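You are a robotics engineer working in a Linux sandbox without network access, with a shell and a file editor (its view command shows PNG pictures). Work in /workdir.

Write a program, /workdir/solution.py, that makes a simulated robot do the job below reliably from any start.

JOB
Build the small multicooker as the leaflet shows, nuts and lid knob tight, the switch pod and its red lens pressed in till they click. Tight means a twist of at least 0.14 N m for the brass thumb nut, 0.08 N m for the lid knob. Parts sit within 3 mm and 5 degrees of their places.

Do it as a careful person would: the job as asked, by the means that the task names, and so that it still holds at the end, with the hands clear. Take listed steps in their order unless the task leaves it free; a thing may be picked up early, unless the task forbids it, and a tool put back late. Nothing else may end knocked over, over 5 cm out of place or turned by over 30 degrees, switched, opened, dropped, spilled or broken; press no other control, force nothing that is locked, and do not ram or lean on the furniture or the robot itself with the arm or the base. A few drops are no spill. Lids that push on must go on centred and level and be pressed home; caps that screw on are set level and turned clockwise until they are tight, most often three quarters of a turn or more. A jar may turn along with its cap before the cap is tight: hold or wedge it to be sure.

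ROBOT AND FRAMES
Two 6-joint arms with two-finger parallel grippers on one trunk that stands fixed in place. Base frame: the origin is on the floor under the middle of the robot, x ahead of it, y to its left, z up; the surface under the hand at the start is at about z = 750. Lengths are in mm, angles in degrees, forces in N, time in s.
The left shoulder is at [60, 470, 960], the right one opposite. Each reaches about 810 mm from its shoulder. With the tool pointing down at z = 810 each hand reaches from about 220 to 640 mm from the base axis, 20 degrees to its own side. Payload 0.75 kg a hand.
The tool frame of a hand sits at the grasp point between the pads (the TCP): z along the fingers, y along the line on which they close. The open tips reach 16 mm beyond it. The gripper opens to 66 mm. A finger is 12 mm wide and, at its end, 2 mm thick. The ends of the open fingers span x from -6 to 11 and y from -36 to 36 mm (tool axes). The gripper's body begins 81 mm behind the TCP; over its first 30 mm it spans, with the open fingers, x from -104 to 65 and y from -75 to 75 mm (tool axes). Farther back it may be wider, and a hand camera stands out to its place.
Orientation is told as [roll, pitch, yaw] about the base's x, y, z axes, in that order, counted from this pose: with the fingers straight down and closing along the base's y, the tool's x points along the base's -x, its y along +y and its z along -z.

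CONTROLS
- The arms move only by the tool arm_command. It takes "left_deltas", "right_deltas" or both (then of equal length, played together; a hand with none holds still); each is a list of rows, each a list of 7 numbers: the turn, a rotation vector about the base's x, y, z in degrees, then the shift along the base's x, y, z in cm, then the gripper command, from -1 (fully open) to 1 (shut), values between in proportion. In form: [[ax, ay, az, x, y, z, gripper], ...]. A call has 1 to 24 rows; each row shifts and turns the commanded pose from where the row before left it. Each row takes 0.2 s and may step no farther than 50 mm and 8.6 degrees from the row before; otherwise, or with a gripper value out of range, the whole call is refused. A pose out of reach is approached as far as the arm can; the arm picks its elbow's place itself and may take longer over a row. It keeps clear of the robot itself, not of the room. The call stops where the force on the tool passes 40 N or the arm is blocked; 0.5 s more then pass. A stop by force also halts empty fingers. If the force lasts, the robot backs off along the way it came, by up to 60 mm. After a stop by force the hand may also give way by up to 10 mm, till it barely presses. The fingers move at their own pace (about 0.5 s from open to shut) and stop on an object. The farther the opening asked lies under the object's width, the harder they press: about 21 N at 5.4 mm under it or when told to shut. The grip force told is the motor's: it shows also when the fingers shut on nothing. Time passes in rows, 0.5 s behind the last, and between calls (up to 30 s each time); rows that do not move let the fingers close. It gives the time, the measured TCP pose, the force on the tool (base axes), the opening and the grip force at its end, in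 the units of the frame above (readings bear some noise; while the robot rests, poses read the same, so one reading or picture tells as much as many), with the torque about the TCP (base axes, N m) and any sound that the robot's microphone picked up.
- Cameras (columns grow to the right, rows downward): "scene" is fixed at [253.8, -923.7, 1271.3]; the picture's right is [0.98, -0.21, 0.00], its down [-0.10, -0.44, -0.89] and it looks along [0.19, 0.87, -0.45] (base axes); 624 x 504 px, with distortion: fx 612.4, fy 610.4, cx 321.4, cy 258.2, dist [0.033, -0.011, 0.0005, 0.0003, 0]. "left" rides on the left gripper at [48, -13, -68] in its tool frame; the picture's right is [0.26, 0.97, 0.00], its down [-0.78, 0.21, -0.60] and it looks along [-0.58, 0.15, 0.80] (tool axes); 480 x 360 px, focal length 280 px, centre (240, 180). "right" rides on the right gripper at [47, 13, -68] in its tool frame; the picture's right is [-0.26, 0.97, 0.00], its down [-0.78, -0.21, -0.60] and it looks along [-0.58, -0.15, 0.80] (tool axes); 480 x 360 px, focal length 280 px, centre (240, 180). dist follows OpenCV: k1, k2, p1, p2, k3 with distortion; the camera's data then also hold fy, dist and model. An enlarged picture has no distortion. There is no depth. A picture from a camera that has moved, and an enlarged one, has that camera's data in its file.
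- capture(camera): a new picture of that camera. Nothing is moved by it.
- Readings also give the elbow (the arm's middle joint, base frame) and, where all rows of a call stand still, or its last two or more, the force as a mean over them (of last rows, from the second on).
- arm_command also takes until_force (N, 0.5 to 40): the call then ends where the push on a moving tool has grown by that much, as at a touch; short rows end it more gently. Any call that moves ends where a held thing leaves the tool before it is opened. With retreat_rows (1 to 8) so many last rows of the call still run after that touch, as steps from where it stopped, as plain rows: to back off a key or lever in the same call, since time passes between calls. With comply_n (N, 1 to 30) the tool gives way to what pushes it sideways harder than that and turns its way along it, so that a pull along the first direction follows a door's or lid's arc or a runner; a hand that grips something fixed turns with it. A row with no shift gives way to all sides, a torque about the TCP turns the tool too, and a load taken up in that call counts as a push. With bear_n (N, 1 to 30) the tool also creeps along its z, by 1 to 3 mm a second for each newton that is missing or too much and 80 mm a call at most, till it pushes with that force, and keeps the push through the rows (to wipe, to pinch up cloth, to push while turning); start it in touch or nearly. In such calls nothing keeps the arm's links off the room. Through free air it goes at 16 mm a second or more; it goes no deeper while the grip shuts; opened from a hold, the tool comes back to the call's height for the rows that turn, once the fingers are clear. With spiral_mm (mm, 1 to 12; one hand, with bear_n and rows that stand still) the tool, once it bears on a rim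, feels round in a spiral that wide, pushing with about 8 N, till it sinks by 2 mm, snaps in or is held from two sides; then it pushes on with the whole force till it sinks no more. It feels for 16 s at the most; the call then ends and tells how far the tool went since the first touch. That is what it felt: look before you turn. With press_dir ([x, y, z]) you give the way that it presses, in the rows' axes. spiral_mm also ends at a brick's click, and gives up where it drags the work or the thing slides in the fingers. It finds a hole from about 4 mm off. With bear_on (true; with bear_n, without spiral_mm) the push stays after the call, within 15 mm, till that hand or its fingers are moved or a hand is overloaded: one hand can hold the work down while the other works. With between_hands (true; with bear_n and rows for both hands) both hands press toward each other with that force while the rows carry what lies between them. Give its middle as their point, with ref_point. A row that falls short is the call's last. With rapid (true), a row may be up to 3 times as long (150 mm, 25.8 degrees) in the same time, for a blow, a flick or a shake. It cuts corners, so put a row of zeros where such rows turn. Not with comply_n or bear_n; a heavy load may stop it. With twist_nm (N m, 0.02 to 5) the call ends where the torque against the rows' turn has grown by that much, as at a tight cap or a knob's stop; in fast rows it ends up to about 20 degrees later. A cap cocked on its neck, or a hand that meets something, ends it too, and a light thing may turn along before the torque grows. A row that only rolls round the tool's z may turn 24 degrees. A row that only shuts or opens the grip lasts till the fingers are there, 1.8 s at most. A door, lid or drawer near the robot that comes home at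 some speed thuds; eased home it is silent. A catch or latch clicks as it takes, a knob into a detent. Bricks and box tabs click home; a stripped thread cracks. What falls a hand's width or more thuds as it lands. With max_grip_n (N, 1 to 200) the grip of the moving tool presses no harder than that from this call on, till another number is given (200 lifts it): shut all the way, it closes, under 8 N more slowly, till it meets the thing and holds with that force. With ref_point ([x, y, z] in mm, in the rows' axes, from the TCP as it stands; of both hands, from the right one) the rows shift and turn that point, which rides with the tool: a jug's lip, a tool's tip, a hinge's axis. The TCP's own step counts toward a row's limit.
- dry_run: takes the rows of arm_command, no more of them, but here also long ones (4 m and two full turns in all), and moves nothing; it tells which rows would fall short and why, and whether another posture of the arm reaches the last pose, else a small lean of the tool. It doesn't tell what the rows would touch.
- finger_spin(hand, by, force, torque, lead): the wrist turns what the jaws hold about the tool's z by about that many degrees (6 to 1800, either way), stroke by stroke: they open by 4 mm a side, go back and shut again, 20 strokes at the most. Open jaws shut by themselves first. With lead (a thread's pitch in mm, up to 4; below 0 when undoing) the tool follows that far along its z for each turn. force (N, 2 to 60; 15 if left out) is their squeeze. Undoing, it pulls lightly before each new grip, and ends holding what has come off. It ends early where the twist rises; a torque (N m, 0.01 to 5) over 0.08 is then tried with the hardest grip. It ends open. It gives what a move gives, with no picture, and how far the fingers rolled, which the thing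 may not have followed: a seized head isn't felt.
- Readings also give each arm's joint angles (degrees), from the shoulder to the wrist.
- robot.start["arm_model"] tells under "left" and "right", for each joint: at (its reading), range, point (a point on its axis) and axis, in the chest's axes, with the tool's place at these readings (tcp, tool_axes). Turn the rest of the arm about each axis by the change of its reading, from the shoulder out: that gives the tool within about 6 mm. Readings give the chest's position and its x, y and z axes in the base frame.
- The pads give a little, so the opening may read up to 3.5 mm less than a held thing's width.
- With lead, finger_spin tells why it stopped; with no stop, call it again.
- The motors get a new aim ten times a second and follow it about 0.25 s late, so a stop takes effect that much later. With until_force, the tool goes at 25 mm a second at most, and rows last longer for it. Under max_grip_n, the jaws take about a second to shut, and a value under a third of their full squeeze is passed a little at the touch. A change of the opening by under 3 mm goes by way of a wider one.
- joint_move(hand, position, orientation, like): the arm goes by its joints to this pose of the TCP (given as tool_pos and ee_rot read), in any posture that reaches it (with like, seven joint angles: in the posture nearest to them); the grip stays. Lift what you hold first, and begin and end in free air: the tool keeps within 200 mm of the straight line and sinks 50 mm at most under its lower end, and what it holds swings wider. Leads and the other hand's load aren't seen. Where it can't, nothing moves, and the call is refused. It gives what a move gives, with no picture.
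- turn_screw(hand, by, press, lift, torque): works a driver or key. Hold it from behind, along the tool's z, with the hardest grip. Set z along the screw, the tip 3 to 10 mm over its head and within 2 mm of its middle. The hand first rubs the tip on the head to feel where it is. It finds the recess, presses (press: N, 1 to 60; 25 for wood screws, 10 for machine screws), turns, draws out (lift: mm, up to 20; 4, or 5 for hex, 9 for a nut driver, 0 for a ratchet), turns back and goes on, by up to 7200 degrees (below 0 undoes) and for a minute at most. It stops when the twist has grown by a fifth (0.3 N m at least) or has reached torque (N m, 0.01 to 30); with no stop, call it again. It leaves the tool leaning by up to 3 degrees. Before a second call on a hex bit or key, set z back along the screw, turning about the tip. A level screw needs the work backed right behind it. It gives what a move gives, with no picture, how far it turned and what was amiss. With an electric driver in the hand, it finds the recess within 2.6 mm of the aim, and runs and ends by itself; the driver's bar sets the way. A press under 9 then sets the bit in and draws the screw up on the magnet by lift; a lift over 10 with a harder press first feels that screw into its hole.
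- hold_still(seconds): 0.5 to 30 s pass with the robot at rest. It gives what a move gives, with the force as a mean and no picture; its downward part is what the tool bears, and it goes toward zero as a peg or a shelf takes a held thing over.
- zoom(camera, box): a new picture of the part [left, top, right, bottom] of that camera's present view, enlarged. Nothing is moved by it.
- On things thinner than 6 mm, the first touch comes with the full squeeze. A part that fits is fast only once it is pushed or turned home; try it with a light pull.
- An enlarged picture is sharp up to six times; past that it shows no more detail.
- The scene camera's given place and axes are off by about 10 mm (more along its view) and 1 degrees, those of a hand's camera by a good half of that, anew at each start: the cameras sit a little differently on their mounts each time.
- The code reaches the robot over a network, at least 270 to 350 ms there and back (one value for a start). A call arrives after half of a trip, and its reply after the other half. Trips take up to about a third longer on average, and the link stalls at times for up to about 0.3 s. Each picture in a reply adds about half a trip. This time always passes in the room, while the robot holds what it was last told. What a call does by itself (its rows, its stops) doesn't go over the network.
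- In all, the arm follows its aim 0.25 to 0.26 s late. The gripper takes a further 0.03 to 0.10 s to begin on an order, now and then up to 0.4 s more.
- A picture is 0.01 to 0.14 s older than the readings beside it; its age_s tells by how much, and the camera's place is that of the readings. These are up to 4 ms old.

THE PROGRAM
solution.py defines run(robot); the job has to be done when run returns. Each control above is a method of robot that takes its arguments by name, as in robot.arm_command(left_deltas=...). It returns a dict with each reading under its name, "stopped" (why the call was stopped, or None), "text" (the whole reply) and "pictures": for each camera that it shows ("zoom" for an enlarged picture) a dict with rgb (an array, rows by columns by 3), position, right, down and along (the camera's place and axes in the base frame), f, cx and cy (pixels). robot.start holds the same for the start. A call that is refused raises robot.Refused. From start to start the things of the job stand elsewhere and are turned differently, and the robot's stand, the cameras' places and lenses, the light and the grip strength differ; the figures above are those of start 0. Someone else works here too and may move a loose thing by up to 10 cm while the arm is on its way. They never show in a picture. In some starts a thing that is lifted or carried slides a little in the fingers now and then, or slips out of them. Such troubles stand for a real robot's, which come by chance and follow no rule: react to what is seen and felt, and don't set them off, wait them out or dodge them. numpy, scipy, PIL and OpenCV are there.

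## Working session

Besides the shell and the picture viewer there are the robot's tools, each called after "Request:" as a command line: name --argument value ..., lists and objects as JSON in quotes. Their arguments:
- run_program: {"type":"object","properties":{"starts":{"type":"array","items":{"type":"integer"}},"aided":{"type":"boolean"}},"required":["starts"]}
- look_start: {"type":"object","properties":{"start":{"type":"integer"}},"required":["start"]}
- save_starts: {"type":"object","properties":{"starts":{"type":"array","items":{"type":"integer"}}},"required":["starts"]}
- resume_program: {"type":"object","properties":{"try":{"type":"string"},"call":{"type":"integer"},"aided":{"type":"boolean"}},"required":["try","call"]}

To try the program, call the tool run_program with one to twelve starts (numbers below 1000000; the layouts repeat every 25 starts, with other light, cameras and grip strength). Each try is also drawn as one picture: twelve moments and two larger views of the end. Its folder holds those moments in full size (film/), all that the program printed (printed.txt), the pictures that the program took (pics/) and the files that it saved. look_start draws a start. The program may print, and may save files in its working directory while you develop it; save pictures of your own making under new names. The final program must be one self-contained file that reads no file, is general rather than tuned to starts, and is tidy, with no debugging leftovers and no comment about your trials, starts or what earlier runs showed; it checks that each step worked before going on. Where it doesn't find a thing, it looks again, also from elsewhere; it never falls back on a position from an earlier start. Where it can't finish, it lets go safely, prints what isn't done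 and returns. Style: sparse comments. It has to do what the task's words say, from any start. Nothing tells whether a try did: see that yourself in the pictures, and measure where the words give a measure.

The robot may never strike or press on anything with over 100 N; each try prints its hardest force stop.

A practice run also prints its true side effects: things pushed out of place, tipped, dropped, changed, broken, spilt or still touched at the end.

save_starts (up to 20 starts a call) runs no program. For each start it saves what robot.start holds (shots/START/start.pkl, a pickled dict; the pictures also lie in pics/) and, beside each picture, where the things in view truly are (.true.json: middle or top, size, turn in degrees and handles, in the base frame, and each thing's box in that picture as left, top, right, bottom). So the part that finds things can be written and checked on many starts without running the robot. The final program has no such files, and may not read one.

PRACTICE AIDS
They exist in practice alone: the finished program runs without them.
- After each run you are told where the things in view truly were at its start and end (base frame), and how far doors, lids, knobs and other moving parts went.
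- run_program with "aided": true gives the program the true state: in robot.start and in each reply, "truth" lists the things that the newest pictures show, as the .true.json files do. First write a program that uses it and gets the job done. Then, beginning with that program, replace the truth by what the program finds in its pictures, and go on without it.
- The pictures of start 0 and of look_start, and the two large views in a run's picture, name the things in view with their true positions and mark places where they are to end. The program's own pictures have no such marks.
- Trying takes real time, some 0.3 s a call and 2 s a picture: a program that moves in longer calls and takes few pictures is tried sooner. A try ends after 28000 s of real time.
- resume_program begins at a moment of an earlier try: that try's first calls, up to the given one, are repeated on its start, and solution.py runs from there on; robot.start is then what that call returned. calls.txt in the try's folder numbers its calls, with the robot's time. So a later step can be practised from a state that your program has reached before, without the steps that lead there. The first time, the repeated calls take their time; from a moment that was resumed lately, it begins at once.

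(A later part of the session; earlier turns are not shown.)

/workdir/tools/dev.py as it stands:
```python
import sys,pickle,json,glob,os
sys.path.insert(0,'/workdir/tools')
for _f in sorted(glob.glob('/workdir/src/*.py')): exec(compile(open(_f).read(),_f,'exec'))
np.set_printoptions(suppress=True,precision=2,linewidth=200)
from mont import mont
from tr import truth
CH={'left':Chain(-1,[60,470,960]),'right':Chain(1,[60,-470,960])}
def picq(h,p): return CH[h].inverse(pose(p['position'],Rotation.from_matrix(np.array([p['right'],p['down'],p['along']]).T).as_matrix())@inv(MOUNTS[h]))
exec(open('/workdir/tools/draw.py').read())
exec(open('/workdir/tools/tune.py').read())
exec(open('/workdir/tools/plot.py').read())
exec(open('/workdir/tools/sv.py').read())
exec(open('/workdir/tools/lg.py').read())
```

```bash
cd /workdir && cat tools/show2.py | head -30; sed -n 1094,1106p runs/051_start133/calls.txt | cut -c1-250; python tools/show2.py 051_start133:1087 1093 1103 1105 1107 1109 1111 1113 1115; cat tmp/o14.txt
```

```text
# show2.py RUN:call ... 
exec(open('/workdir/tools/dev.py').read())
ims=[];R={}
for arg in sys.argv[1:]:
    if ':' in arg: run,a=arg.split(':')
    else: a=arg
    if run not in R: R[run]=load_run(run)
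    L,S=R[run]; ks=sorted(L)
    k=max(j for j in ks if j<=int(a.rstrip("rb"))); e=L[k]; nx=[L[j] for j in ks if j>k and L[j]['things'] and norm(gap(L[j]['camera'],e['camera']))>1e-3]
    it=[] if a.endswith('r') else items_of(e,None if a.endswith('b') else nx[0] if nx else dict(things=[t for t,_ in S['things']],held=None))
    ims.append(label(overlay(view_of(e),it,k=1),run[9:]+':%d'%k))
tile(ims,min(3,len(ims)))
1094 1940.4 s arm_command
1095 1942.5 s arm_command
1096 1944.5 s arm_command
1097 1946.3 s arm_command
1098 1947.9 s arm_command
1099 1949.4 s arm_command
1100 1950.8 s arm_command
1101 1952.4 s arm_command
1102 1955.9 s arm_command
1103 1956.2 s capture
1104 1959.7 s arm_command
1105 1960.1 s capture
1106 1964.6 s arm_command
126:holder OK ['holder:r(t41>49 e54>59)>[ 546. -358.]', 'holder:r(t37>52 e84>87)>[ 366. -421.]', 'holder:r(t0>0 e129>106)', 'press:r(t7>0 e90>99)', 'press:r(t0>0 e87>99)'] 3
145:holder OK ['holder:r(t9>8 e47>71)>[ 584. -489.]', 'holder:r(t37>52 e64>78)>[ 394. -426.]', 'holder:r(t0>0 e122>109)', 'press:r(t15>0 e112>99)', 'press:r(t8>0 e110>99)'] 3
137:cup OK ['cup:r(t46>45 e40>70)>[ 433. -481.]', 'cup:r(t8>8 e121>39)', 'press:r(t7>0 e88>99)', 'press:r(t7>0 e81>99)'] 1
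```

View /workdir/tmp/m.png

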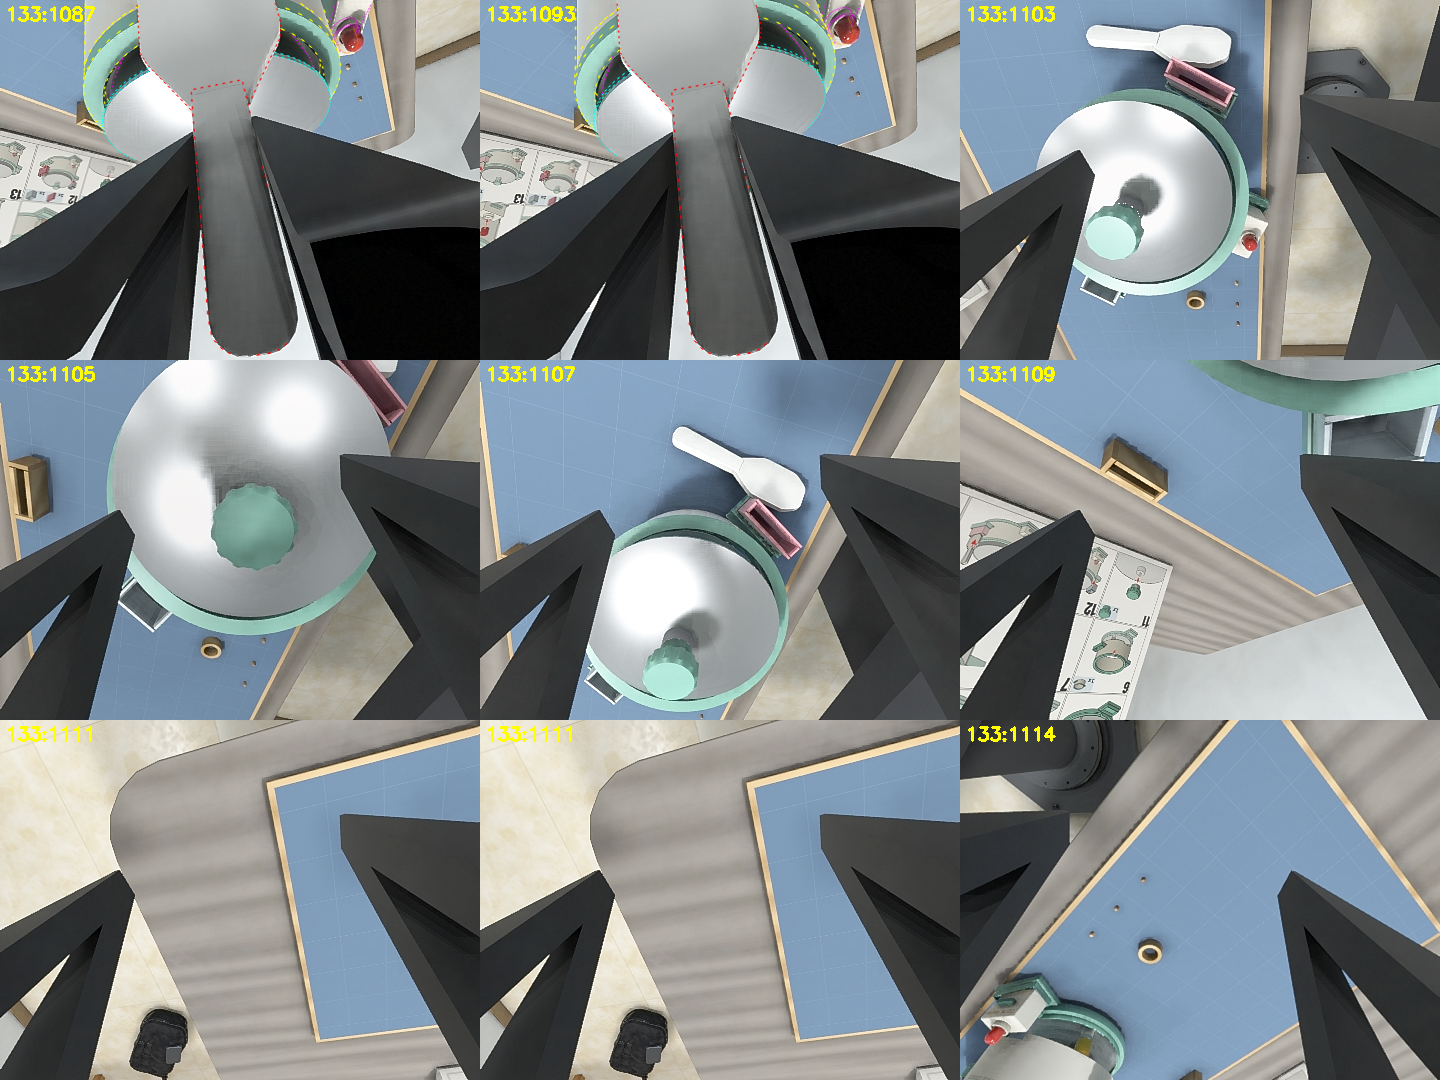

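```bash
cd /workdir && for d in runs/050_start* runs/051_start*; do if grep -aq '===== paddle' $d/trace.txt; then echo "--- $d"; awk '/===== paddle/{p=1} p' $d/trace.txt | grep -a 'PICK paddle\|parent\|inspect\|##\|picked\|touch\|wiggle\|lined\|confirm' | cut -c1-130 | head -24; fi; done | head -300
```

```text
--- runs/050_start103
 925 PICK paddle left [592.  29. 829.] tilt 59 -> seat tilt 60
 928 confirm paddle False [-0.6 -3.7 -2.1  7.7 -6.5  0.7] tilt 1 drift [-0.   0.  -0.  -0.3 -0.4  0.3]
 928 picked False open 16.9 of 8.0
 928 PICK paddle right [595.  23. 829.] tilt 46 -> seat tilt 45
 932 confirm paddle True [ 0.6 -0.6 -1.5  1.5  6.6  0. ] tilt 2 drift [ 0.4  0.1  0.  -0.4  0.2  1. ]
 941 ## Setback: the fingers do not get round the paddle
 942   touch [ 0.1  0.1  0.2 -0.5 -0.6 -0.8] F [6.4, 7.7, -1.1]
 942 PICK paddle left [596.  29. 829.] tilt 39 -> seat tilt 38
 946 confirm paddle True [ 0.1 -0.6  1.4  1.6  1.2  0.2] tilt 3 drift [0. 0. 0. 0. 0. 0.]
 954 picked True open 18.1 of 19.0
 957   parent 0.00 len 0 [0. 0. 0. 0. 0. 0.]
 959   parent 0.00 len 0 [0. 0. 0. 0. 0. 0.]
 961   parent 0.00 len 0 [0. 0. 0. 0. 0. 0.]
 963   parent 0.00 len 0 [0. 0. 0. 0. 0. 0.]
 963 lined up [ 0.2  0.1 -0.1 -0.2 -0.1 47.1]
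 964   touch [-0.5 -0.5  0.1  0.2 -1.1  3.7] F [4.7, -5.6, 1.8]
 965   wiggle 1.8 38.47000204975484 [-0.4 -0.1 -0.2  2.3 -0.  41.6]
 966   touch [-0.1 -0.  -0.1  0.5  1.1  3.2] F [2.2, -1.3, -1.2]
 967   touch [-0.4 -0.2  0.   0.5 -1.2  2.8] F [1.2, -1.6, 1.7]
 968   touch [-0.5 -0.2 -0.1 -0.7 -1.3  2.8] F [1.2, -1.4, 2.4]
 969   touch [-0.2 -0.5 -0.2  0.2 -1.4  1.8] F [0.1, -0.3, 3.5]
 971   touch [ 0.  -0.2  0.  -0.3 -0.2 -0.1] F [2.7, -3.8, -1.2]
 974   parent 0.81 len 361 [-0.1  0.1 -0.5  0.2  0.2  0. ]
 974 inspect True 0.72 [ 0.8 -0.4 -1.5  1.  -1.4  1.3] [-0.8  0.4  1.5  0.   0.  -1.3]
--- runs/050_start104
 760 PICK paddle right [ 504. -539.  766.] tilt 52 -> seat tilt 38
 762 confirm paddle True [-1.   0.5  0.2 -1.5 -2.3 -0.1] tilt 89 drift [ 0.   0.1  0.  -0.2 -0.3 -0.3]
 766 picked True open 16.9 of 18.0
 769   parent 0.64 len 187 [-0.8  0.   0.4 -0.2 -0.7  0.1]
 771   parent 0.80 len 140 [0. 0. 0. 0. 0. 0.]
 771 lined up [-0.5 -0.2 -0.   0.6  0.7 46.7]
 772   touch [ 0.2  0.1 -0.  -0.2  0.2 -2.1] F [0.7, 1.7, 1.1]
 773   touch [ 0.3  0.  -0.   0.2  0.3  0.1] F [0.2, 0.3, 1.3]
 774   touch [ 0.2 -0.  -0.1  0.3 -0.3 -0.1] F [-0.1, 0.1, 1.7]
 775   touch [ 0.  -0.2 -0.1  0.8  0.1  2.2] F [-0.7, -0.6, 6.6]
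 777   touch [0.5 0.1 0.1 0.6 1.  0.3] F [-0.1, -0.2, -2.4]
 780   parent 0.68 len 391 [-0.1 -0.4  0.1  0.4  0.   0.1]
 783   parent 0.68 len 627 [-0.  -0.4  0.3  0.2 -0.1 -0.1]
 783 inspect False 0.36 [-0.2 -0.3  0.7 -1.   2.1 -1.5] [-4.5 -0.4  0.1 -0.1 -3.7  3.6]
 783 ## Setback: the paddle is not on its seat
 783 PICK paddle right [ 337. -273.  886.] tilt 5 -> seat tilt 0
 785 confirm paddle True [ 0.1 -0.4  0.4  0.4  0.   0.4] tilt 5 drift [ 0.  -0.1  0.1  0.9 -0.6 -0.5]
 788 picked True open 6.9 of 8.0
 790   parent 0.79 len 485 [-0.5  0.  -0.4 -1.1 -2.1  0. ]
 792   parent 0.80 len 508 [-0.5  0.3 -0.3 -0.1 -0.1  0.1]
 794   parent 0.78 len 491 [-0.7  0.3 -0.1  0.1 -0.   0.1]
 796   parent 0.82 len 432 [-0.9  0.   0.3  0.1 -0.1  0.1]
 797 lined up [-0.2  0.4 -0.  -1.1  0.2 45.6]
 798   touch [-0.3  0.2 -0.1  0.2 -0.1 -0.3] F [1.2, 0.0, 1.5]
--- runs/050_start106
 818 PICK paddle right [546. -71. 830.] tilt 23 -> seat tilt 22
 821 confirm paddle True [-0.2 -0.4  1.8  1.4 -0.4  1. ] tilt 2 drift [-0.   0.   0.  -0.3 -0.2 -0.3]
 824 ## Setback: the fingers do not get round the paddle
 825   touch [ 0.3 -0.4 -0.4  1.1  1.1  4.7] F [1.9, 1.6, -1.9]
 825 PICK paddle right [547. -71. 831.] tilt 23 -> seat tilt 22
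 828 confirm paddle True [-0.2  0.8 -2.2 -1.2  0.4 -1.6] tilt 1 drift [ 0.   0.   0.  -0.2 -0.3 -0. ]
 834 picked True open 6.6 of 8.0
 837   parent 0.73 len 251 [-0.9  0.2 -0.4  0.1 -0.7  0.1]
 839   parent 0.77 len 256 [-0.1  0.   0.3  0.1  0.6  0.1]
 839 lined up [-0.3 -0.  -0.7 -0.2  0.4 46. ]
 840   touch [-0.   0.1  0.2 -0.9  0.5 -1.9] F [-1.0, 0.4, 1.5]
 841   touch [-0.2  0.  -0.3  0.   0.4 -1.6] F [0.5, 0.3, 0.6]
 842   touch [-0.1  0.1 -0.1 -0.4 -0.  -2.2] F [0.9, -0.5, 2.6]
 843   touch [ 0.2 -0.3 -0.   1.   1.2  2.6] F [-0.2, -0.4, 6.7]
 845   touch [ 0.3 -0.2  0.  -0.2  1.7  1.4] F [-0.3, 0.0, -2.7]
 848   parent 0.61 len 384 [-0.1  0.1 -0.2  0.1  0.1 -0. ]
 848 inspect True 0.68 [-0.7  0.   1.  -0.4  1.7 -0.4] [ 0.7 -0.  -1.   0.   0.   0.4]
--- runs/050_start110
 927 PICK paddle left [643.  79. 828.] tilt 59 -> seat tilt 60
 930 confirm paddle False [ 0.1 -4.  -7.8  7.3 -3.4 -0.5] tilt 2 drift [ 0.  -0.   0.1  0.1 -0.1  0.2]
 930 picked False open 17.2 of 8.0
 930 PICK paddle left [646.  75. 827.] tilt 39 -> seat tilt 38
 933 confirm paddle True [ 0.2 -0.1 -2.6  1.9  3.2  1.2] tilt 2 drift [0. 0. 0. 0. 0. 0.]
 943 picked True open 18.6 of 20.0
 945   parent 0.00 len 0 [0. 0. 0. 0. 0. 0.]
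 947   parent 0.00 len 0 [0. 0. 0. 0. 0. 0.]
 947 lined up [ 0.2 -0.3 -0.   0.1  1.3 45.1]
 948   touch [ 0.1 -0.6  0.1  1.2 -0.2  3.9] F [0.4, 1.5, 3.7]
 949   wiggle 1.8 38.55731363023767 [ 0.3 -0.2 -0.5  1.1  1.6 35.3]
 950   touch [ 0.3 -0.2 -0.3  0.6  1.2 -3.8] F [5.5, -2.7, -0.8]
 951   touch [ 0.1 -0.4 -0.3  0.3  1.   0.6] F [0.9, 0.3, 2.1]
 952   touch [ 0.1 -0.4 -0.3  0.3 -0.2 -1.1] F [1.1, -1.4, 1.4]
 953   touch [-0.2 -0.7  0.1  1.4 -0.8  2.2] F [1.5, -0.7, 4.8]
 955   touch [ 0.  -0.2 -0.1 -0.3 -2.4 -1.2] F [5.3, -4.1, -0.2]
 958   parent 0.72 len 329 [-0.1 -0.1 -0.1 -0.2  1.4  0.1]
 958 inspect True 0.71 [-0.7 -0.3  1.6  1.2  1.7 -0.5] [ 0.7  0.3 -1.6  0.   0.   0.5]
--- runs/050_start120
 868 PICK paddle right [ 594. -117.  831.] tilt 25 -> seat tilt 22
 870 confirm paddle True [-0.1 -0.   0.3  1.2  1.4 -1.5] tilt 2 drift [0. 0. 0. 0. 0. 0.]
 876 picked True open 16.6 of 18.0
 879   parent 0.68 len 399 [ 0.   0.1  0.2  0.2 -0.1 -0.7]
 881   parent 0.66 len 420 [ 0.   0.1  0.  -0.2 -0.1 -0.5]
 883   parent 0.69 len 401 [ 0.1  0.1  0.1  0.3 -0.  -0.9]
 885   parent 0.63 len 421 [ 0.   0.1 -0.1 -0.3 -0.  -0.5]
 885 lined up [ 0.8 -0.3  1.  -0.6  0.7 45.3]
 886   touch [ 0.7 -0.5 -0.5  1.1  0.6  4.5] F [-1.5, -1.6, 10.4]
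 887   wiggle 1.8 39.20035142671361 [ 0.7 -0.5 -0.4  4.4  3.7 43.4]
 888   touch [ 0.9 -0.9 -0.4  3.7  3.2  4.6] F [1.8, -1.2, 12.2]
 890   parent 0.61 len 319 [-0.1  0.   0.  -0.4 -0.3 -0.1]
 892   parent 0.65 len 385 [ 0.   0.1 -0.   0.6  0.3 -0.6]
 894   parent 0.63 len 392 [-0.1 -0.1  0.  -0.9 -0.3  0.1]
 896   parent 0.65 len 386 [ 0.   0.1  0.1  0.9  0.4 -0.8]
 896 lined up [-0.4 -0.1 -1.5 -0.8 -1.7 48.4]
 897   touch [ 0.9 -0.4 -0.4  2.2  0.3  5.2] F [-3.3, -1.8, 11.7]
 898   wiggle 2.6 39.91894139065744 [ 0.5 -0.5 -0.7  6.3  1.7 43.6]
 899   touch [ 0.9 -0.7 -0.1  5.6  1.1  5.2] F [0.7, -0.4, 12.2]
 901   parent 0.66 len 268 [ 0.1  0.   0.2  0.7 -0.7 -1. ]
 903   parent 0.64 len 291 [-0.1  0.  -0.3 -0.2  0.5 -0.7]
 905   parent 0.55 len 197 [-0.  -0.1  0.3 -0.8 -0.7 -0.1]
 907   parent 0.53 len 229 [-0.1  0.  -0.1 -0.  -0.1  0. ]
 907 lined up [-0.  -0.   0.6 -0.6 -0.1 46.2]
--- runs/051_start130
1240 PICK paddle left [642.  77. 826.] tilt 36 -> seat tilt 38
1243 confirm paddle True [-0.7 -1.8  0.9  3.6 -5.3  2.1] tilt 1 drift [0. 0. 0. 0. 0. 0.]
1249 picked True open 18.4 of 19.0
1251   parent 0.00 len 0 [0. 0. 0. 0. 0. 0.]
1253   parent 0.00 len 0 [0. 0. 0. 0. 0. 0.]
1255   parent 0.00 len 0 [0. 0. 0. 0. 0. 0.]
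1255 lined up [ 0.2  0.2 -0.2 -0.6  0.1 44.5]
1256   touch [-0.1 -0.1 -0.3 -0.8 -0.6  3.5] F [6.7, -5.4, 2.2]
1257   wiggle 1.8 38.2 [-0.5 -0.3 -0.4  0.3  0.2 41.2]
1258   touch [-0.4 -0.2 -0.2 -0.1  0.1  3.2] F [-5.0, 4.7, 1.0]
1259   touch [-1.9 -0.4 -0.2 -2.8 -5.2 13.7] F [-2.2, 0.9, 8.8]
1260   wiggle 1.8 33.553693306152695 [ 0.1  0.  -0.4  0.4  1.  32.8]
1261   touch [-0.3 -0.2 -0.   0.1  0.7  5.3] F [5.6, -4.9, 0.1]
1262   touch [-0.5  0.  -0.3 -1.6 -1.9  1.2] F [1.4, -1.8, 1.7]
1263   touch [-0.1 -0.2 -0.3 -1.2 -1.   1.4] F [-4.4, 3.8, 2.5]
1265   touch [ 0.3  0.4  0.1  0.3  1.4 -3.2] F [2.3, -2.5, -1.5]
1268   parent 0.70 len 374 [-0.9 -0.4 -0.3  0.6  0.2 -0.1]
1268 inspect True 0.70 [-0.1 -0.1  0.1 -0.7  2.1 -0.1] [ 0.1  0.1 -0.1  0.   0.   0.1]
--- runs/051_start132
1054 PICK paddle left [487.  78. 767.] tilt 6 -> [330. 236. 771.] tilt 8
1058 confirm paddle True [ 2.6 -1.   0.2  0.9  0.6  3.1] tilt 91 drift [-0.1 -0.3  0.   0.4 -0.3 -0.6]
1067 picked True open 16.8 of 18.0
1071   touch [ 0.3  0.1 -0.1 -1.6  0.1  1. ] F [0.9, -0.1, 0.9]
1073   touch [ 0.2 -0.1 -0.  -0.1 -0.3  1.4] F [-0.2, 0.0, -3.0]
1075 confirm paddle True [ 0.6  1.4 -0.3  0.5 -1.5  1.5] tilt 91 drift [-0.  -0.1  0.  -0.2 -1.8 -0.6]
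1075 PICK paddle right [329. 168. 767.] tilt 46 -> seat tilt 45
1079 confirm paddle True [-2.  -0.6 -0.2 -0.2 -1.  -1.9] tilt 89 drift [-0.2  0.3  0.1 -1.  -1.1 -0.6]
1083 picked True open 16.8 of 18.0
1086   parent 0.44 len 206 [ 0.5 -0.   0.3 -0.   0.6 -0.1]
1088   parent 0.56 len 170 [ 0.  -0.   0.5 -0.  -0.3 -0. ]
1088 lined up [ 0.3 -0.2 -0.5  0.1 -0.3 44.3]
1089   touch [-0.1 -0.  -0.3  0.2  0.8 -2.4] F [0.2, -0.3, 1.9]
1090   touch [ 0.1  0.2  0.  -0.2  0.2 -2.5] F [-0.1, -0.2, 1.5]
1091   touch [ 0.1  0.2  0.  -0.8 -0.2 -1.6] F [0.1, 0.5, 0.5]
1092   touch [ 0.8 -0.2 -0.2  0.4  1.3  2.7] F [-0.5, 1.0, 7.1]
1094   touch [ 0.4 -0.2 -0.  -0.   0.4  2.4] F [1.3, 1.6, -2.5]
1097   parent 0.66 len 388 [-0.1 -0.   0.2  0.1  0.  -0. ]
1097 inspect True 0.74 [ 0.4  0.   0.6 -0.3 -0.4  1. ] [-0.4 -0.  -0.6  0.   0.  -1. ]
--- runs/051_start133
1079 PICK paddle right [ 650. -111.  829.] tilt 37 -> seat tilt 38
1081 confirm paddle True [-0.  -2.3  3.   6.1 -0.2  1.1] tilt 1 drift [0. 0. 0. 0. 0. 0.]
1084 picked True open 16.9 of 19.0
1087   parent 0.00 len 0 [0. 0. 0. 0. 0. 0.]
1089   parent 0.00 len 0 [0. 0. 0. 0. 0. 0.]
1091   parent 0.00 len 0 [0. 0. 0. 0. 0. 0.]
1093   parent 0.00 len 0 [0. 0. 0. 0. 0. 0.]
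1094 lined up [ 0.1 -0.5 -0.3  1.3 -0.3 48.5]
1095   touch [ 0.4 -0.3 -0.4  1.8  0.7  2.4] F [0.7, -1.0, 6.9]
1096   touch [ 0.6 -0.3 -0.1  1.3  3.3  2.6] F [0.6, 1.6, 6.5]
1097   touch [-0.2  0.1  0.1 -1.3  0.6 -2.4] F [-0.1, 1.1, 3.0]
1098   touch [-0.3  0.2  0.1 -1.5 -0.4 -2.7] F [0.9, 0.2, 1.9]
1100   touch [ 0.1 -0.5  0.2  0.   0.7  1.9] F [2.9, 1.1, -2.7]
1103 ## Setback: the cooker is not where it was
1193 ## Setback: the base cannot be found
1284 ## Setback: the base cannot be found
1380 ## Setback: the base cannot be found
--- runs/051_start134
1001 ## Setback: no hand can take the paddle to its place
1001 ## Setback: no hand can take the paddle to its place
1001 ## Setback: no hand can take the paddle to its place
1001 ## Setback: no hand can take the paddle to its place
1001 ## Setback: no hand can take the paddle to its place
1001 ## Setback: no hand can take the paddle to its place
1001 ## Setback: no hand can take the paddle to its place
1001 ## Setback: no hand can take the paddle to its place
1001 ## Setback: no hand can take the paddle to its place
1001 ## Setback: no hand can take the paddle to its place
1001 ## Setback: no hand can take the paddle to its place
1001 ## Setback: no hand can take the paddle to its place
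1001 ## Setback: no hand can take the paddle to its place
1001 ## Setback: no hand can take the paddle to its place
1001 ## Not done: no hand can take the paddle to its place
--- runs/051_start136
 899 PICK paddle right [ 542. -121.  831.] tilt 8 -> seat tilt 8
 901 confirm paddle True [ 1.7  0.1  0.3 -0.1  2.7 -0.1] tilt 3 drift [-0.1 -0.  -0.   0.2 -0.8  0.2]
 905 picked True open 7.4 of 8.0
 908   parent 0.85 len 369 [-0.8  0.1 -0.1 -0.4 -0.4  0.1]
 910   parent 0.78 len 352 [-0.4  0.1 -0.3 -0.   0.4  0.1]
 912   parent 0.76 len 372 [-0.2  0.1 -0.1 -0.1  0.1  0.2]
 912 lined up [-0.2  0.1  0.3 -0.3  0.9 45.6]
 913   touch [ 0.1  0.1 -0.1  0.6 -0.1 -1. ] F [0.6, 0.0, 1.5]
 914   touch [ 0.1  0.1 -0.3  0.4 -0.1 -1. ] F [0.2, -1.5, 0.5]
 915   touch [ 0.2  0.1 -0.2 -0.  -0.1 -0.1] F [0.6, -0.7, 1.0]
 916   touch [ 0.3 -0.1 -0.2  0.8  0.5  2.3] F [0.1, -0.4, 7.5]
 918   touch [ 0.5 -0.6 -0.1  2.7 -0.1  2.4] F [0.2, -0.8, -1.6]
 921   parent 0.72 len 371 [-0.1  0.2  0.   0.4  0.2  0.1]
 921 inspect True 0.78 [-0.6  0.1 -0.5 -0.4  0.8 -0.8] [ 0.6 -0.1  0.5  0.   0.   0.8]
--- runs/051_start141
 914 PICK paddle right [652. -21. 827.] tilt 49 -> seat tilt 49
 916 confirm paddle False [-1.9 -0.1  1.5 10.1  1.4 -1.7] tilt 1 drift [0. 0. 0. 0. 0. 0.]
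 916 picked False open 29.4 of 20.0
 916 PICK paddle right [662. -17. 826.] tilt 51 -> seat tilt 52
 918 confirm paddle True [-0.3  0.7  0.1 -0.8 -0.1  0.8] tilt 2 drift [0. 0. 0. 0. 0. 0.]
 921 picked True open 16.4 of 20.0
 924 ## Setback: the paddle has slid in the fingers
 925   touch [-0.2 -0.2 -0.3  0.3 -1.7 -2.2] F [-0.9, -0.4, -2.5]
 927 ## Setback: the paddle has slid in the fingers
 928   touch [-0.1 -0.1 -0.  -0.4 -0.8 -1.4] F [-0.4, 0.4, -2.9]
 930 ## Setback: the paddle has slid in the fingers
 931   touch [ 0.  -0.2 -0.   0.5 -0.  -0.1] F [1.0, 0.4, -3.1]
 931 ## Setback: no hand can take the paddle to its place
 931 ## Setback: no hand can take the paddle to its place
 931 ## Setback: no hand can take the paddle to its place
 931 ## Setback: no hand can take the paddle to its place
 931 ## Setback: no hand can take the paddle to its place
 931 ## Setback: no hand can take the paddle to its place
 931 ## Setback: no hand can take the paddle to its place
 931 ## Setback: no hand can take the paddle to its place
 931 ## Setback: no hand can take the paddle to its place
 931 ## Setback: no hand can take the paddle to its place
 931 ## Setback: no hand can take the paddle to its place
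 931 ## Not done: no hand can take the paddle to its place
--- runs/051_start143
1173 PICK paddle right [ 590. -122.  830.] tilt 23 -> seat tilt 22
1176 confirm paddle True [-0.5 -0.4  2.2  1.1 -1.5  0.8] tilt 2 drift [ 0.   0.  -0.1 -0.3  1.  -0.4]
1183 picked True open 6.6 of 8.0
1185   parent 0.52 len 230 [ 0.1 -0.1 -0.2 -0.1  0.3  0.1]
1187   parent 0.63 len 223 [ 0.1 -0.1 -0.1 -0.3 -0.2  0.1]
1187 lined up [-0.3  0.1 -0.  -0.8 -0.3 46.1]
1188   touch [-0.3  0.1  0.   0.2 -0.5 -1.8] F [1.8, -0.7, 0.9]
1189   touch [-0.3  0.1 -0.1 -0.4 -1.  -1.6] F [0.2, -0.1, 1.2]
1190   touch [-0.2  0.1 -0.2 -0.  -0.9 -1.7] F [0.0, 0.4, 1.2]
1191   touch [-0.   0.1 -0.3  0.1 -0.6  2.5] F [0.3, -1.2, 8.1]
1193   touch [-0.1 -0.1 -0.  -0.3 -0.3 -0.8] F [0.0, -0.3, -3.1]
1196   parent 0.53 len 420 [-0.6  0.3 -0.5 -0.3 -0.6  0.1]
1196 inspect True 0.63 [ 0.  -0.  -1.1  0.3 -1.6  0.1] [-0.   0.   1.1  0.   0.  -0.1]
```

```bash
cd /workdir && awk '$1>=225 && $1<=258' runs/051_start149/trace.txt | cut -c1-200; echo; awk '$1>=630 && $1<=660' runs/051_start139/trace.txt | cut -c1-200; cat src/e_rig.py
```

```text
 226   touch [-0.2  0.4 -0.  -1.6 -0.8 -3.4] F [-0.5, -0.6, -3.4]
 229   cooker 0.54/0.68 len 5166 [-5.8  0.3  4.7  0. ]
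 229   parent 0.73 len 3145 [-0.2  0.3  0.1  0.   0.2 -0.1]
 229 inspect True 0.78 [-0.1  0.2  0.   0.   0.1 -0. ] [ 0.1 -0.2 -0.   0.   0.   0. ]
 229 built nut 
 229 ===== nut t=407 cpu=30 wall=805
 229 PICK nut right [ 492. -405.  771.] tilt 0 -> seat tilt 0
 230 travel right [ 492. -405.  848.] err [ 0.3  0.1 -0.1 -3.1  0.7 -3.2]
 232   search 0.66 share 0.79
 232 confirm nut True [ 0.4  0.8 -0.  -0.   0.1 -0. ] tilt 1 drift [-0.2 -0.  -0.1 -1.1 -0.7  0.4]
 233   settle [ 1.2  0.2 -1.2] 1
 237   settle [-0.3 -0.8 -0.5] 4
 238 picked True open 18.4 of 19.6
 239 travel right [381. -44. 847.] err [-0.2 -0.3  0.2 -0.   1.1  0.7]
 241   size_up 0.62 len 873 [ 0.2  0.6 -0.   0.2  0.  -0.4] open 18.4
 241   cooker 0.54/0.57 len 5500 [ 0.   0.4 -0.1  0. ]
 241   parent 0.60 len 3318 [-0.2  0.   0.2 -0.2  0.1 -0.1]
 243   size_up 0.62 len 877 [ 0.2  1.  -0.   0.4  0.  -0.5] open 18.4
 243   parent 0.59 len 858 [-0.2 -0.  -0.3  0.1  0.2 -0. ]
 243 lined up [ 0.2 -0.  -0.   1.4  0.5 12.5]
 244   touch [ 0.1 -0.4 -0.   1.9  0.1  3.2] F [-0.8, -0.8, 6.0]
 245   touch [ 0.4 -0.6  0.2  2.3  0.4 10.3] F [-2.1, -3.7, 10.8]
 247   size_up 0.62 len 741 [ 0.3  1.8 -0.   0.5  0.  -0.4] open 18.4
 247   gauge [2.3 0.8 8.2]
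 248   roll 53->159 tw 0.08 open 18.4 F [0.4, -3.6, 8.6]
 253   settle [-0.6  0.3 -0.5] 2
 254 ## Setback: the fingers missed the nut
 256   touch [-0.1  0.1  0.  -0.4 -0.7 -0.8] F [0.3, 0.3, -3.0]
 256 ===== nut t=454 cpu=32 wall=881
 256 PICK nut right [382. -44. 816.] tilt 0 -> seat tilt 0
 258 travel right [382. -44. 894.] err [ 0.5  0.1  0.5 -0.3  1.2  0.4]

 630   touch [ 0.2  0.   0.1 -0.3  0.1  2. ] F [-0.6, -1.6, 6.8]
 632   touch [ 0.4 -0.2  0.2 -0.2  1.4  2.2] F [-0.4, 0.7, -2.3]
 634 travel right [ 406. -183.  992.] err [ 0.   0.2  0.3 -0.9  3.4 -2.3]
 635   cooker 0.61/0.61 len 2552 [-0.1  0.3  0.   0. ]
 635   parent 0.50 len 1024 [ 0.1 -0.  -0.7  0.2  0.8 -0.1]
 635 inspect True 0.73 [ 0.4  0.1  0.8 -0.7 -0.4  1. ] [-0.4 -0.1 -0.8  0.   0.  -1. ]
 635 built shell 
 635 ===== pod t=1135 cpu=55 wall=2456
 635 PICK pod right [ 597. -583.  772.] tilt 7 -> seat tilt 7
 637 travel right [ 604. -589.  850.] err [-0.2 -0.4 -0.3  1.9 -3.9  2.1]
 639   search 0.68 share 0.74
 639 confirm pod True [ 1.1  0.1 -0.1 -1.   0.3 -2.5] tilt 0 drift [0. 0. 0. 0. 0. 0.]
 640   settle [-0.5  1.1  0.9] 1
 643   settle [-3.3  1.1 -3.8] 3
 643 ## Setback: the fingers do not get round the pod
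 644   touch [-0.2 -0.1 -0.1  0.4  1.4  2.2] F [-1.6, 0.3, -2.8]
 644 ===== pod t=1155 cpu=56 wall=2478
 644 PICK pod right [ 596. -583.  770.] tilt 8 -> seat tilt 7
 645 travel right [ 603. -590.  847.] err [ 0.2 -0.1 -0.1  0.   1.4  0.7]
 647   search 0.67 share 0.74
 647 confirm pod True [-0.2  0.1 -0.1 -0.1 -0.4 -1.3] tilt 0 drift [0. 0. 0. 0. 0. 0.]
 649   settle [-0.3 -1.   0.9] 2
 651   settle [-0.6  1.  -0.2] 2
 652 picked True open 49.0 of 50.0
 653 STOPPED arm_command stopped in row 10 (right hand): the held thing left the tool; the commanded pose is now the measured one
 653 SOUND 'thud'
 653 ## Setback: stopped in row 10 (right hand): the held thing left the tool; the commanded pose is now the measured one
 654 ===== pod t=1172 cpu=57 wall=2501
 655 travel right [ 564. -524.  965.] err [-0.   0.2 -0.2  1.6  2.3 -5.1]
 656   detect pod 0.30 [ 623. -654.  771.]
 657 travel right [ 599. -647.  874.] err [ 0.1  0.2 -0.9 -0.4 -8.9  2.6]
 659   detect pod 0.27 [ 623. -650.  776.]
 660 travel right [ 427. -403.  973.] err [ 0.2 -0.2  0.1 -2.3  8.3 -2.7]


# ---------------------------------------------------------------- the arms

PLAY = np.array([0.26, 0.73, 0.48, 0.12, 0.1, 0.33])
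SAG = np.array([0, 0.17, 0.115, 0, 0, 0])
NOISE = np.array([0.12, 0.2, 0.3, 0.35, 0.5, 0.4])
FULL_OPEN = 66.0
# Balls on the tool that the robot keeps out of the corner (x, z) of its own stand.
GUARD = np.array([(x, side * y, z, radius) for side in (1, -1) for x, y, z, radius in (
    (3, 35, 4, 22), (0, 38, -46, 40), (0, 56, -88, 34), (51, 13, -79, 23), (-98, 11, -111, 26))], float)
STAND_CORNER = np.array([173.0, 833.0])


class Hand:
    """One arm. Poses given to it and told by it are true ones, not readings.

    `aim` is where the joints would come to rest but for their friction, which acts like play.
    `hold` is the held part's pose in the tool's frame; the hand is not `sure` of it where a picture does not bear it out.
    """

    def __init__(self, rig, name):
        self.rig, self.name = rig, name
        self.chain = rig.cal.chains[name]
        self.read(rig.robot.start)
        self.aim, self.lessons = self.q, 0
        self.drift = np.eye(4)
        self.width = FULL_OPEN
        self.held = self.hold = self.taken = self.grip = None
        self.sure, self.mishaps = True, 0

    def read(self, reply):
        roll, pitch, yaw = reply[self.name + "_ee_rot"]
        told = pose(reply[self.name + "_tool_pos"], rot(2, yaw) @ rot(1, pitch) @ rot(0, roll) @ rot(1, 180))
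        angles = np.delete(reply[self.name + "_joint angles"], 2)
        T, trust = self.chain.forward(angles), np.array([1, 1, 1, 0.1, 0.1, 0.1])
        J = self.chain.jacobian(angles, T[:3, 3])[0]
        self.q = angles + np.linalg.solve(J.T * trust @ J + np.eye(6), J.T * trust @ gap(T, told))
        self.opening = reply[self.name + "_opening"]
        self.squeeze = reply[self.name + "_grasp_force"]
        self.spin, self.twist = self.chain.side * self.q[5], -T[:3, 2] @ reply[self.name + "_wrist_torque"]

    def tool_at(self, q):
        return self.drift @ self.chain.forward(q + self.rig.cal.joint_errors(self.name, q.reshape(-1, 6)[-1]))

    @property
    def tool(self):
        return self.tool_at(self.q)

    @property
    def camera(self):
        return self.tool @ self.rig.cal.mount(self.name)

    @property
    def gripping(self):
        return self.opening > max(self.grip.width - 6, 0.4 * self.grip.width)

    def readings_for(self, T):
        """The joint readings at which the tool truly has the poses T."""
        q = self.chain.inverse(inv(self.drift) @ T)
        return q - self.rig.cal.joint_errors(self.name, q.reshape(-1, 6)[-1])

    def clears_stand(self, q):
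        balls = apply(self.chain.forward(q), GUARD[:, :3])
        return np.all(norm(np.maximum(balls[..., ::2] - STAND_CORNER, 0)) > GUARD[:, 3], -1)

    def allows(self, q, T):
        """Whether the arm can take the readings q, which are those of the poses T."""
        within = np.array(np.all((q > JOINT_LOW + 0.5) & (q < JOINT_HIGH - 0.5), -1))
        near = within & np.all(T[..., ::2, 3] < STAND_CORNER + 150, -1)
        within[near] = self.clears_stand(q[near])
        return within

    def reaches(self, T):
        return self.allows(self.readings_for(T), T)

    def track(self, goal, start=None, step=45.0, straight=False):
        """Joint readings, one for each row, from `start` to the true pose `goal`."""
        q0 = self.q if start is None else start
        share = np.linspace(0, 1, 25)[:, None]
        if straight:
            origin = self.tool_at(q0)
            whole = gap(origin, goal) * share
            turns = Rotation.from_rotvec(whole[:, :3], degrees=True).as_matrix()
            way = self.readings_for(pose(origin[:3, 3] + whole[:, 3:], turns @ origin[:3, :3]))
            way += (1 - share) * (q0 - way[0])
        else:
            way = q0 + share * (self.readings_for(goal) - q0)
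        poses = self.chain.forward(way)
        turns = Rotation.from_matrix(poses[1:, :3, :3] @ np.swapaxes(poses[:-1, :3, :3], 1, 2)).magnitude()
        cost = np.maximum(norm(np.diff(poses[:, :3, 3], axis=0)) / step, np.degrees(turns) / min(7.2, 1 + step / 3))
        cost = np.r_[0, np.cumsum(cost + 1e-6)]
        marks = np.linspace(0, cost[-1], int(np.ceil(cost[-1])) + 1)[1:]
        return np.stack([np.interp(marks, cost, way[:, j]) for j in range(6)], -1)

    def steadied(self, way, point):
        """The way with those of the big joints at rest that would hardly turn; the others keep `point` on course."""
        still = np.r_[np.abs(way - self.q).max(0)[:3] < [0.13, 0.2, 0.12], [False] * 3]
        J = self.chain.jacobian(way[-1], point)[0] * np.array([0.8, 0.8, 0.8, 1, 1, 0.6])[:, None]
        skipped = (way - self.q) * still
        return way - skipped + skipped @ (np.linalg.pinv(J * ~still) @ J).T

    def command(self, aim):
        return self.chain.forward(aim - SAG * self.chain.jacobian(aim, EZ)[1])

    def rows_for(self, way):
        """Rows that lead the joints along `way`, each joint's play being taken up as it turns."""
        aim, at, rows = self.aim, self.q, []
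        last = self.command(aim)
        for q in way:
            moved = np.abs(q - at) > 0.03
            aim, at = np.where(moved, q + PLAY * np.sign(q - at), aim), np.where(moved, q, at)
            step = gap(last, self.command(aim))
            parts = int(max(norm(step[:3]) / 8.5, norm(step[3:]) / 49.5)) + 1
            rows += [self.row(step / parts)] * parts
            last = nudged(last, step)
        return rows, aim, at

    def row(self, step=np.zeros(6)):
        return [float(v) for v in (*step[:3], *step[3:] / 10, 1 - 2 * self.width / FULL_OPEN)]


class Rig:
    """The robot: moves the hands and takes pictures."""

    def __init__(self, robot):
        self.robot = robot
        model = robot.start["arm_model"]
        chest = np.round(robot.start["chest position"])
        self.cal = Calibration({name: Chain(side, chest + model[name]["point"][1])
                                for name, side in (("left", -1), ("right", 1))})
        self.hands = [Hand(self, name) for name in ("left", "right")]
        self.snapped, self.pops = False, 0

    def take(self, reply):
        self.snapped |= "snap" in str(reply.get("heard"))
        self.pops += "pop" in str(reply.get("heard"))
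        for hand in self.hands:
            if hand.name + "_tool_pos" in reply:
                hand.read(reply)
        return reply

    def send(self, rows, **options):
        """Plays the rows of each hand; returns why that was cut short, or None."""
        count = max(len(r) for r in rows.values())
        rows = {hand: r + [hand.row()] * (count - len(r)) for hand, r in rows.items()}
        for first in range(0, count, 24):
            reply = self.take(self.robot.arm_command(**{hand.name + "_deltas": r[first:first + 24] for hand, r in rows.items()},
                                                     **options))
            short = np.array(re.findall(r"short by ([\d.]+) mm and ([\d.]+) deg", reply["text"]), float).reshape(-1, 2)
            if reply["stopped"] or np.any(short > [4, 2]):
                for hand in rows:
                    hand.aim, hand.lessons = hand.q, 0
                return reply["stopped"] or "a pose is out of reach"
        return None

    def follow(self, ways, rest=1, touching=False, **options):
        """Leads each hand along its joint readings; unless it may be touching something, learns from where it ends."""
        plans = {hand: hand.rows_for(way) for hand, way in ways.items()}
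        stopped = self.send({hand: plan[0] + [hand.row()] * rest for hand, plan in plans.items()}, **options)
        for hand, (_, aim, at) in plans.items():
            if not stopped:
                hand.lessons += not touching
                gain = max(0.25, 1 / (hand.lessons + 0.3))
                miss = (hand.q - at) * 14 / max(14, norm(gap(hand.chain.forward(at), hand.chain.forward(hand.q))))
                lesson = gain * miss + 0.8 * (1 - gain) * (miss - np.clip(miss, -NOISE, NOISE))
                hand.aim = aim + lesson * (np.abs(aim - hand.aim) > 0.01) * (not touching)
        return stopped

    def line(self, hand, goal, step=12.0, point=None, **options):
        """Goes straight toward the goal, as far as the elbow stays bent."""
        way = hand.track(goal, step=step, straight=True)
        way = way[:max(1, np.argmax(np.r_[way[:, 2] < min(JOINT_LOW[2] + 0.5, hand.q[2]), True]))]
        return self.follow({hand: hand.steadied(way, apply(goal, 12 * EZ) if point is None else point)}, **options)

    def roll(self, hand, to, pace, **options):
        """Turns the last joint alone, clockwise toward greater angles."""
        by = to - hand.chain.side * hand.aim[5]
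        count = int(abs(by) / pace) + 1
        stopped = self.send({hand: [hand.row(np.r_[hand.command(hand.aim)[:3, 2] * by / count, 0, 0, 0])] * count}, **options)
        if not stopped:
            hand.aim = np.r_[(hand.aim if hand.held else hand.q)[:5], hand.chain.side * to]
        return stopped

    def bear_down(self, hand, by):
        """Aims the tool `by` mm lower with the shoulder alone; the other joints' friction keeps it from pushing sideways."""
        lift = max(hand.aim[1], hand.q[1] + PLAY[1]) + np.degrees(by / norm((hand.tool[:3, 3] - hand.chain.shoulder)[:2]))
        last, hand.aim = hand.command(hand.aim), np.r_[hand.aim[0], lift, hand.aim[2:]]
        return self.send({hand: [hand.row(gap(last, hand.command(hand.aim))), hand.row()]})

    def set_fingers(self, hand, width, slack=False):
        """Sets the opening; with `slack`, first takes all strain out of the arm."""
        rows = []
        if slack:
            rows, hand.aim = [hand.row(gap(hand.command(hand.aim), hand.command(hand.q)))], hand.q
        hand.width = float(np.clip(width, 0, FULL_OPEN))
        self.send({hand: rows + [hand.row()]})
        if hand.opening < hand.width - 3 or (hand.opening > hand.width + 3 and hand.squeeze < 10):
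            self.send({hand: [hand.row()] * 3})

    def shoot(self, hand, box=None):
        if box is None:
            return self.take(self.robot.capture(camera=hand.name))["pictures"][hand.name]
        return self.take(self.robot.zoom(camera=hand.name, box=[float(v) for v in box]))["pictures"]["zoom"]

    def locate(self, hand, picture, learn=True):
        """Corrects the hand's pose by the grid in the picture; tells whether that could be done."""
        camera = self.cal.locate(hand.name, hand.q, picture, learn)
        if camera is not None:
            hand.drift = camera @ inv(self.cal.camera(hand.name, hand.q)[0])
        return camera is not None
```

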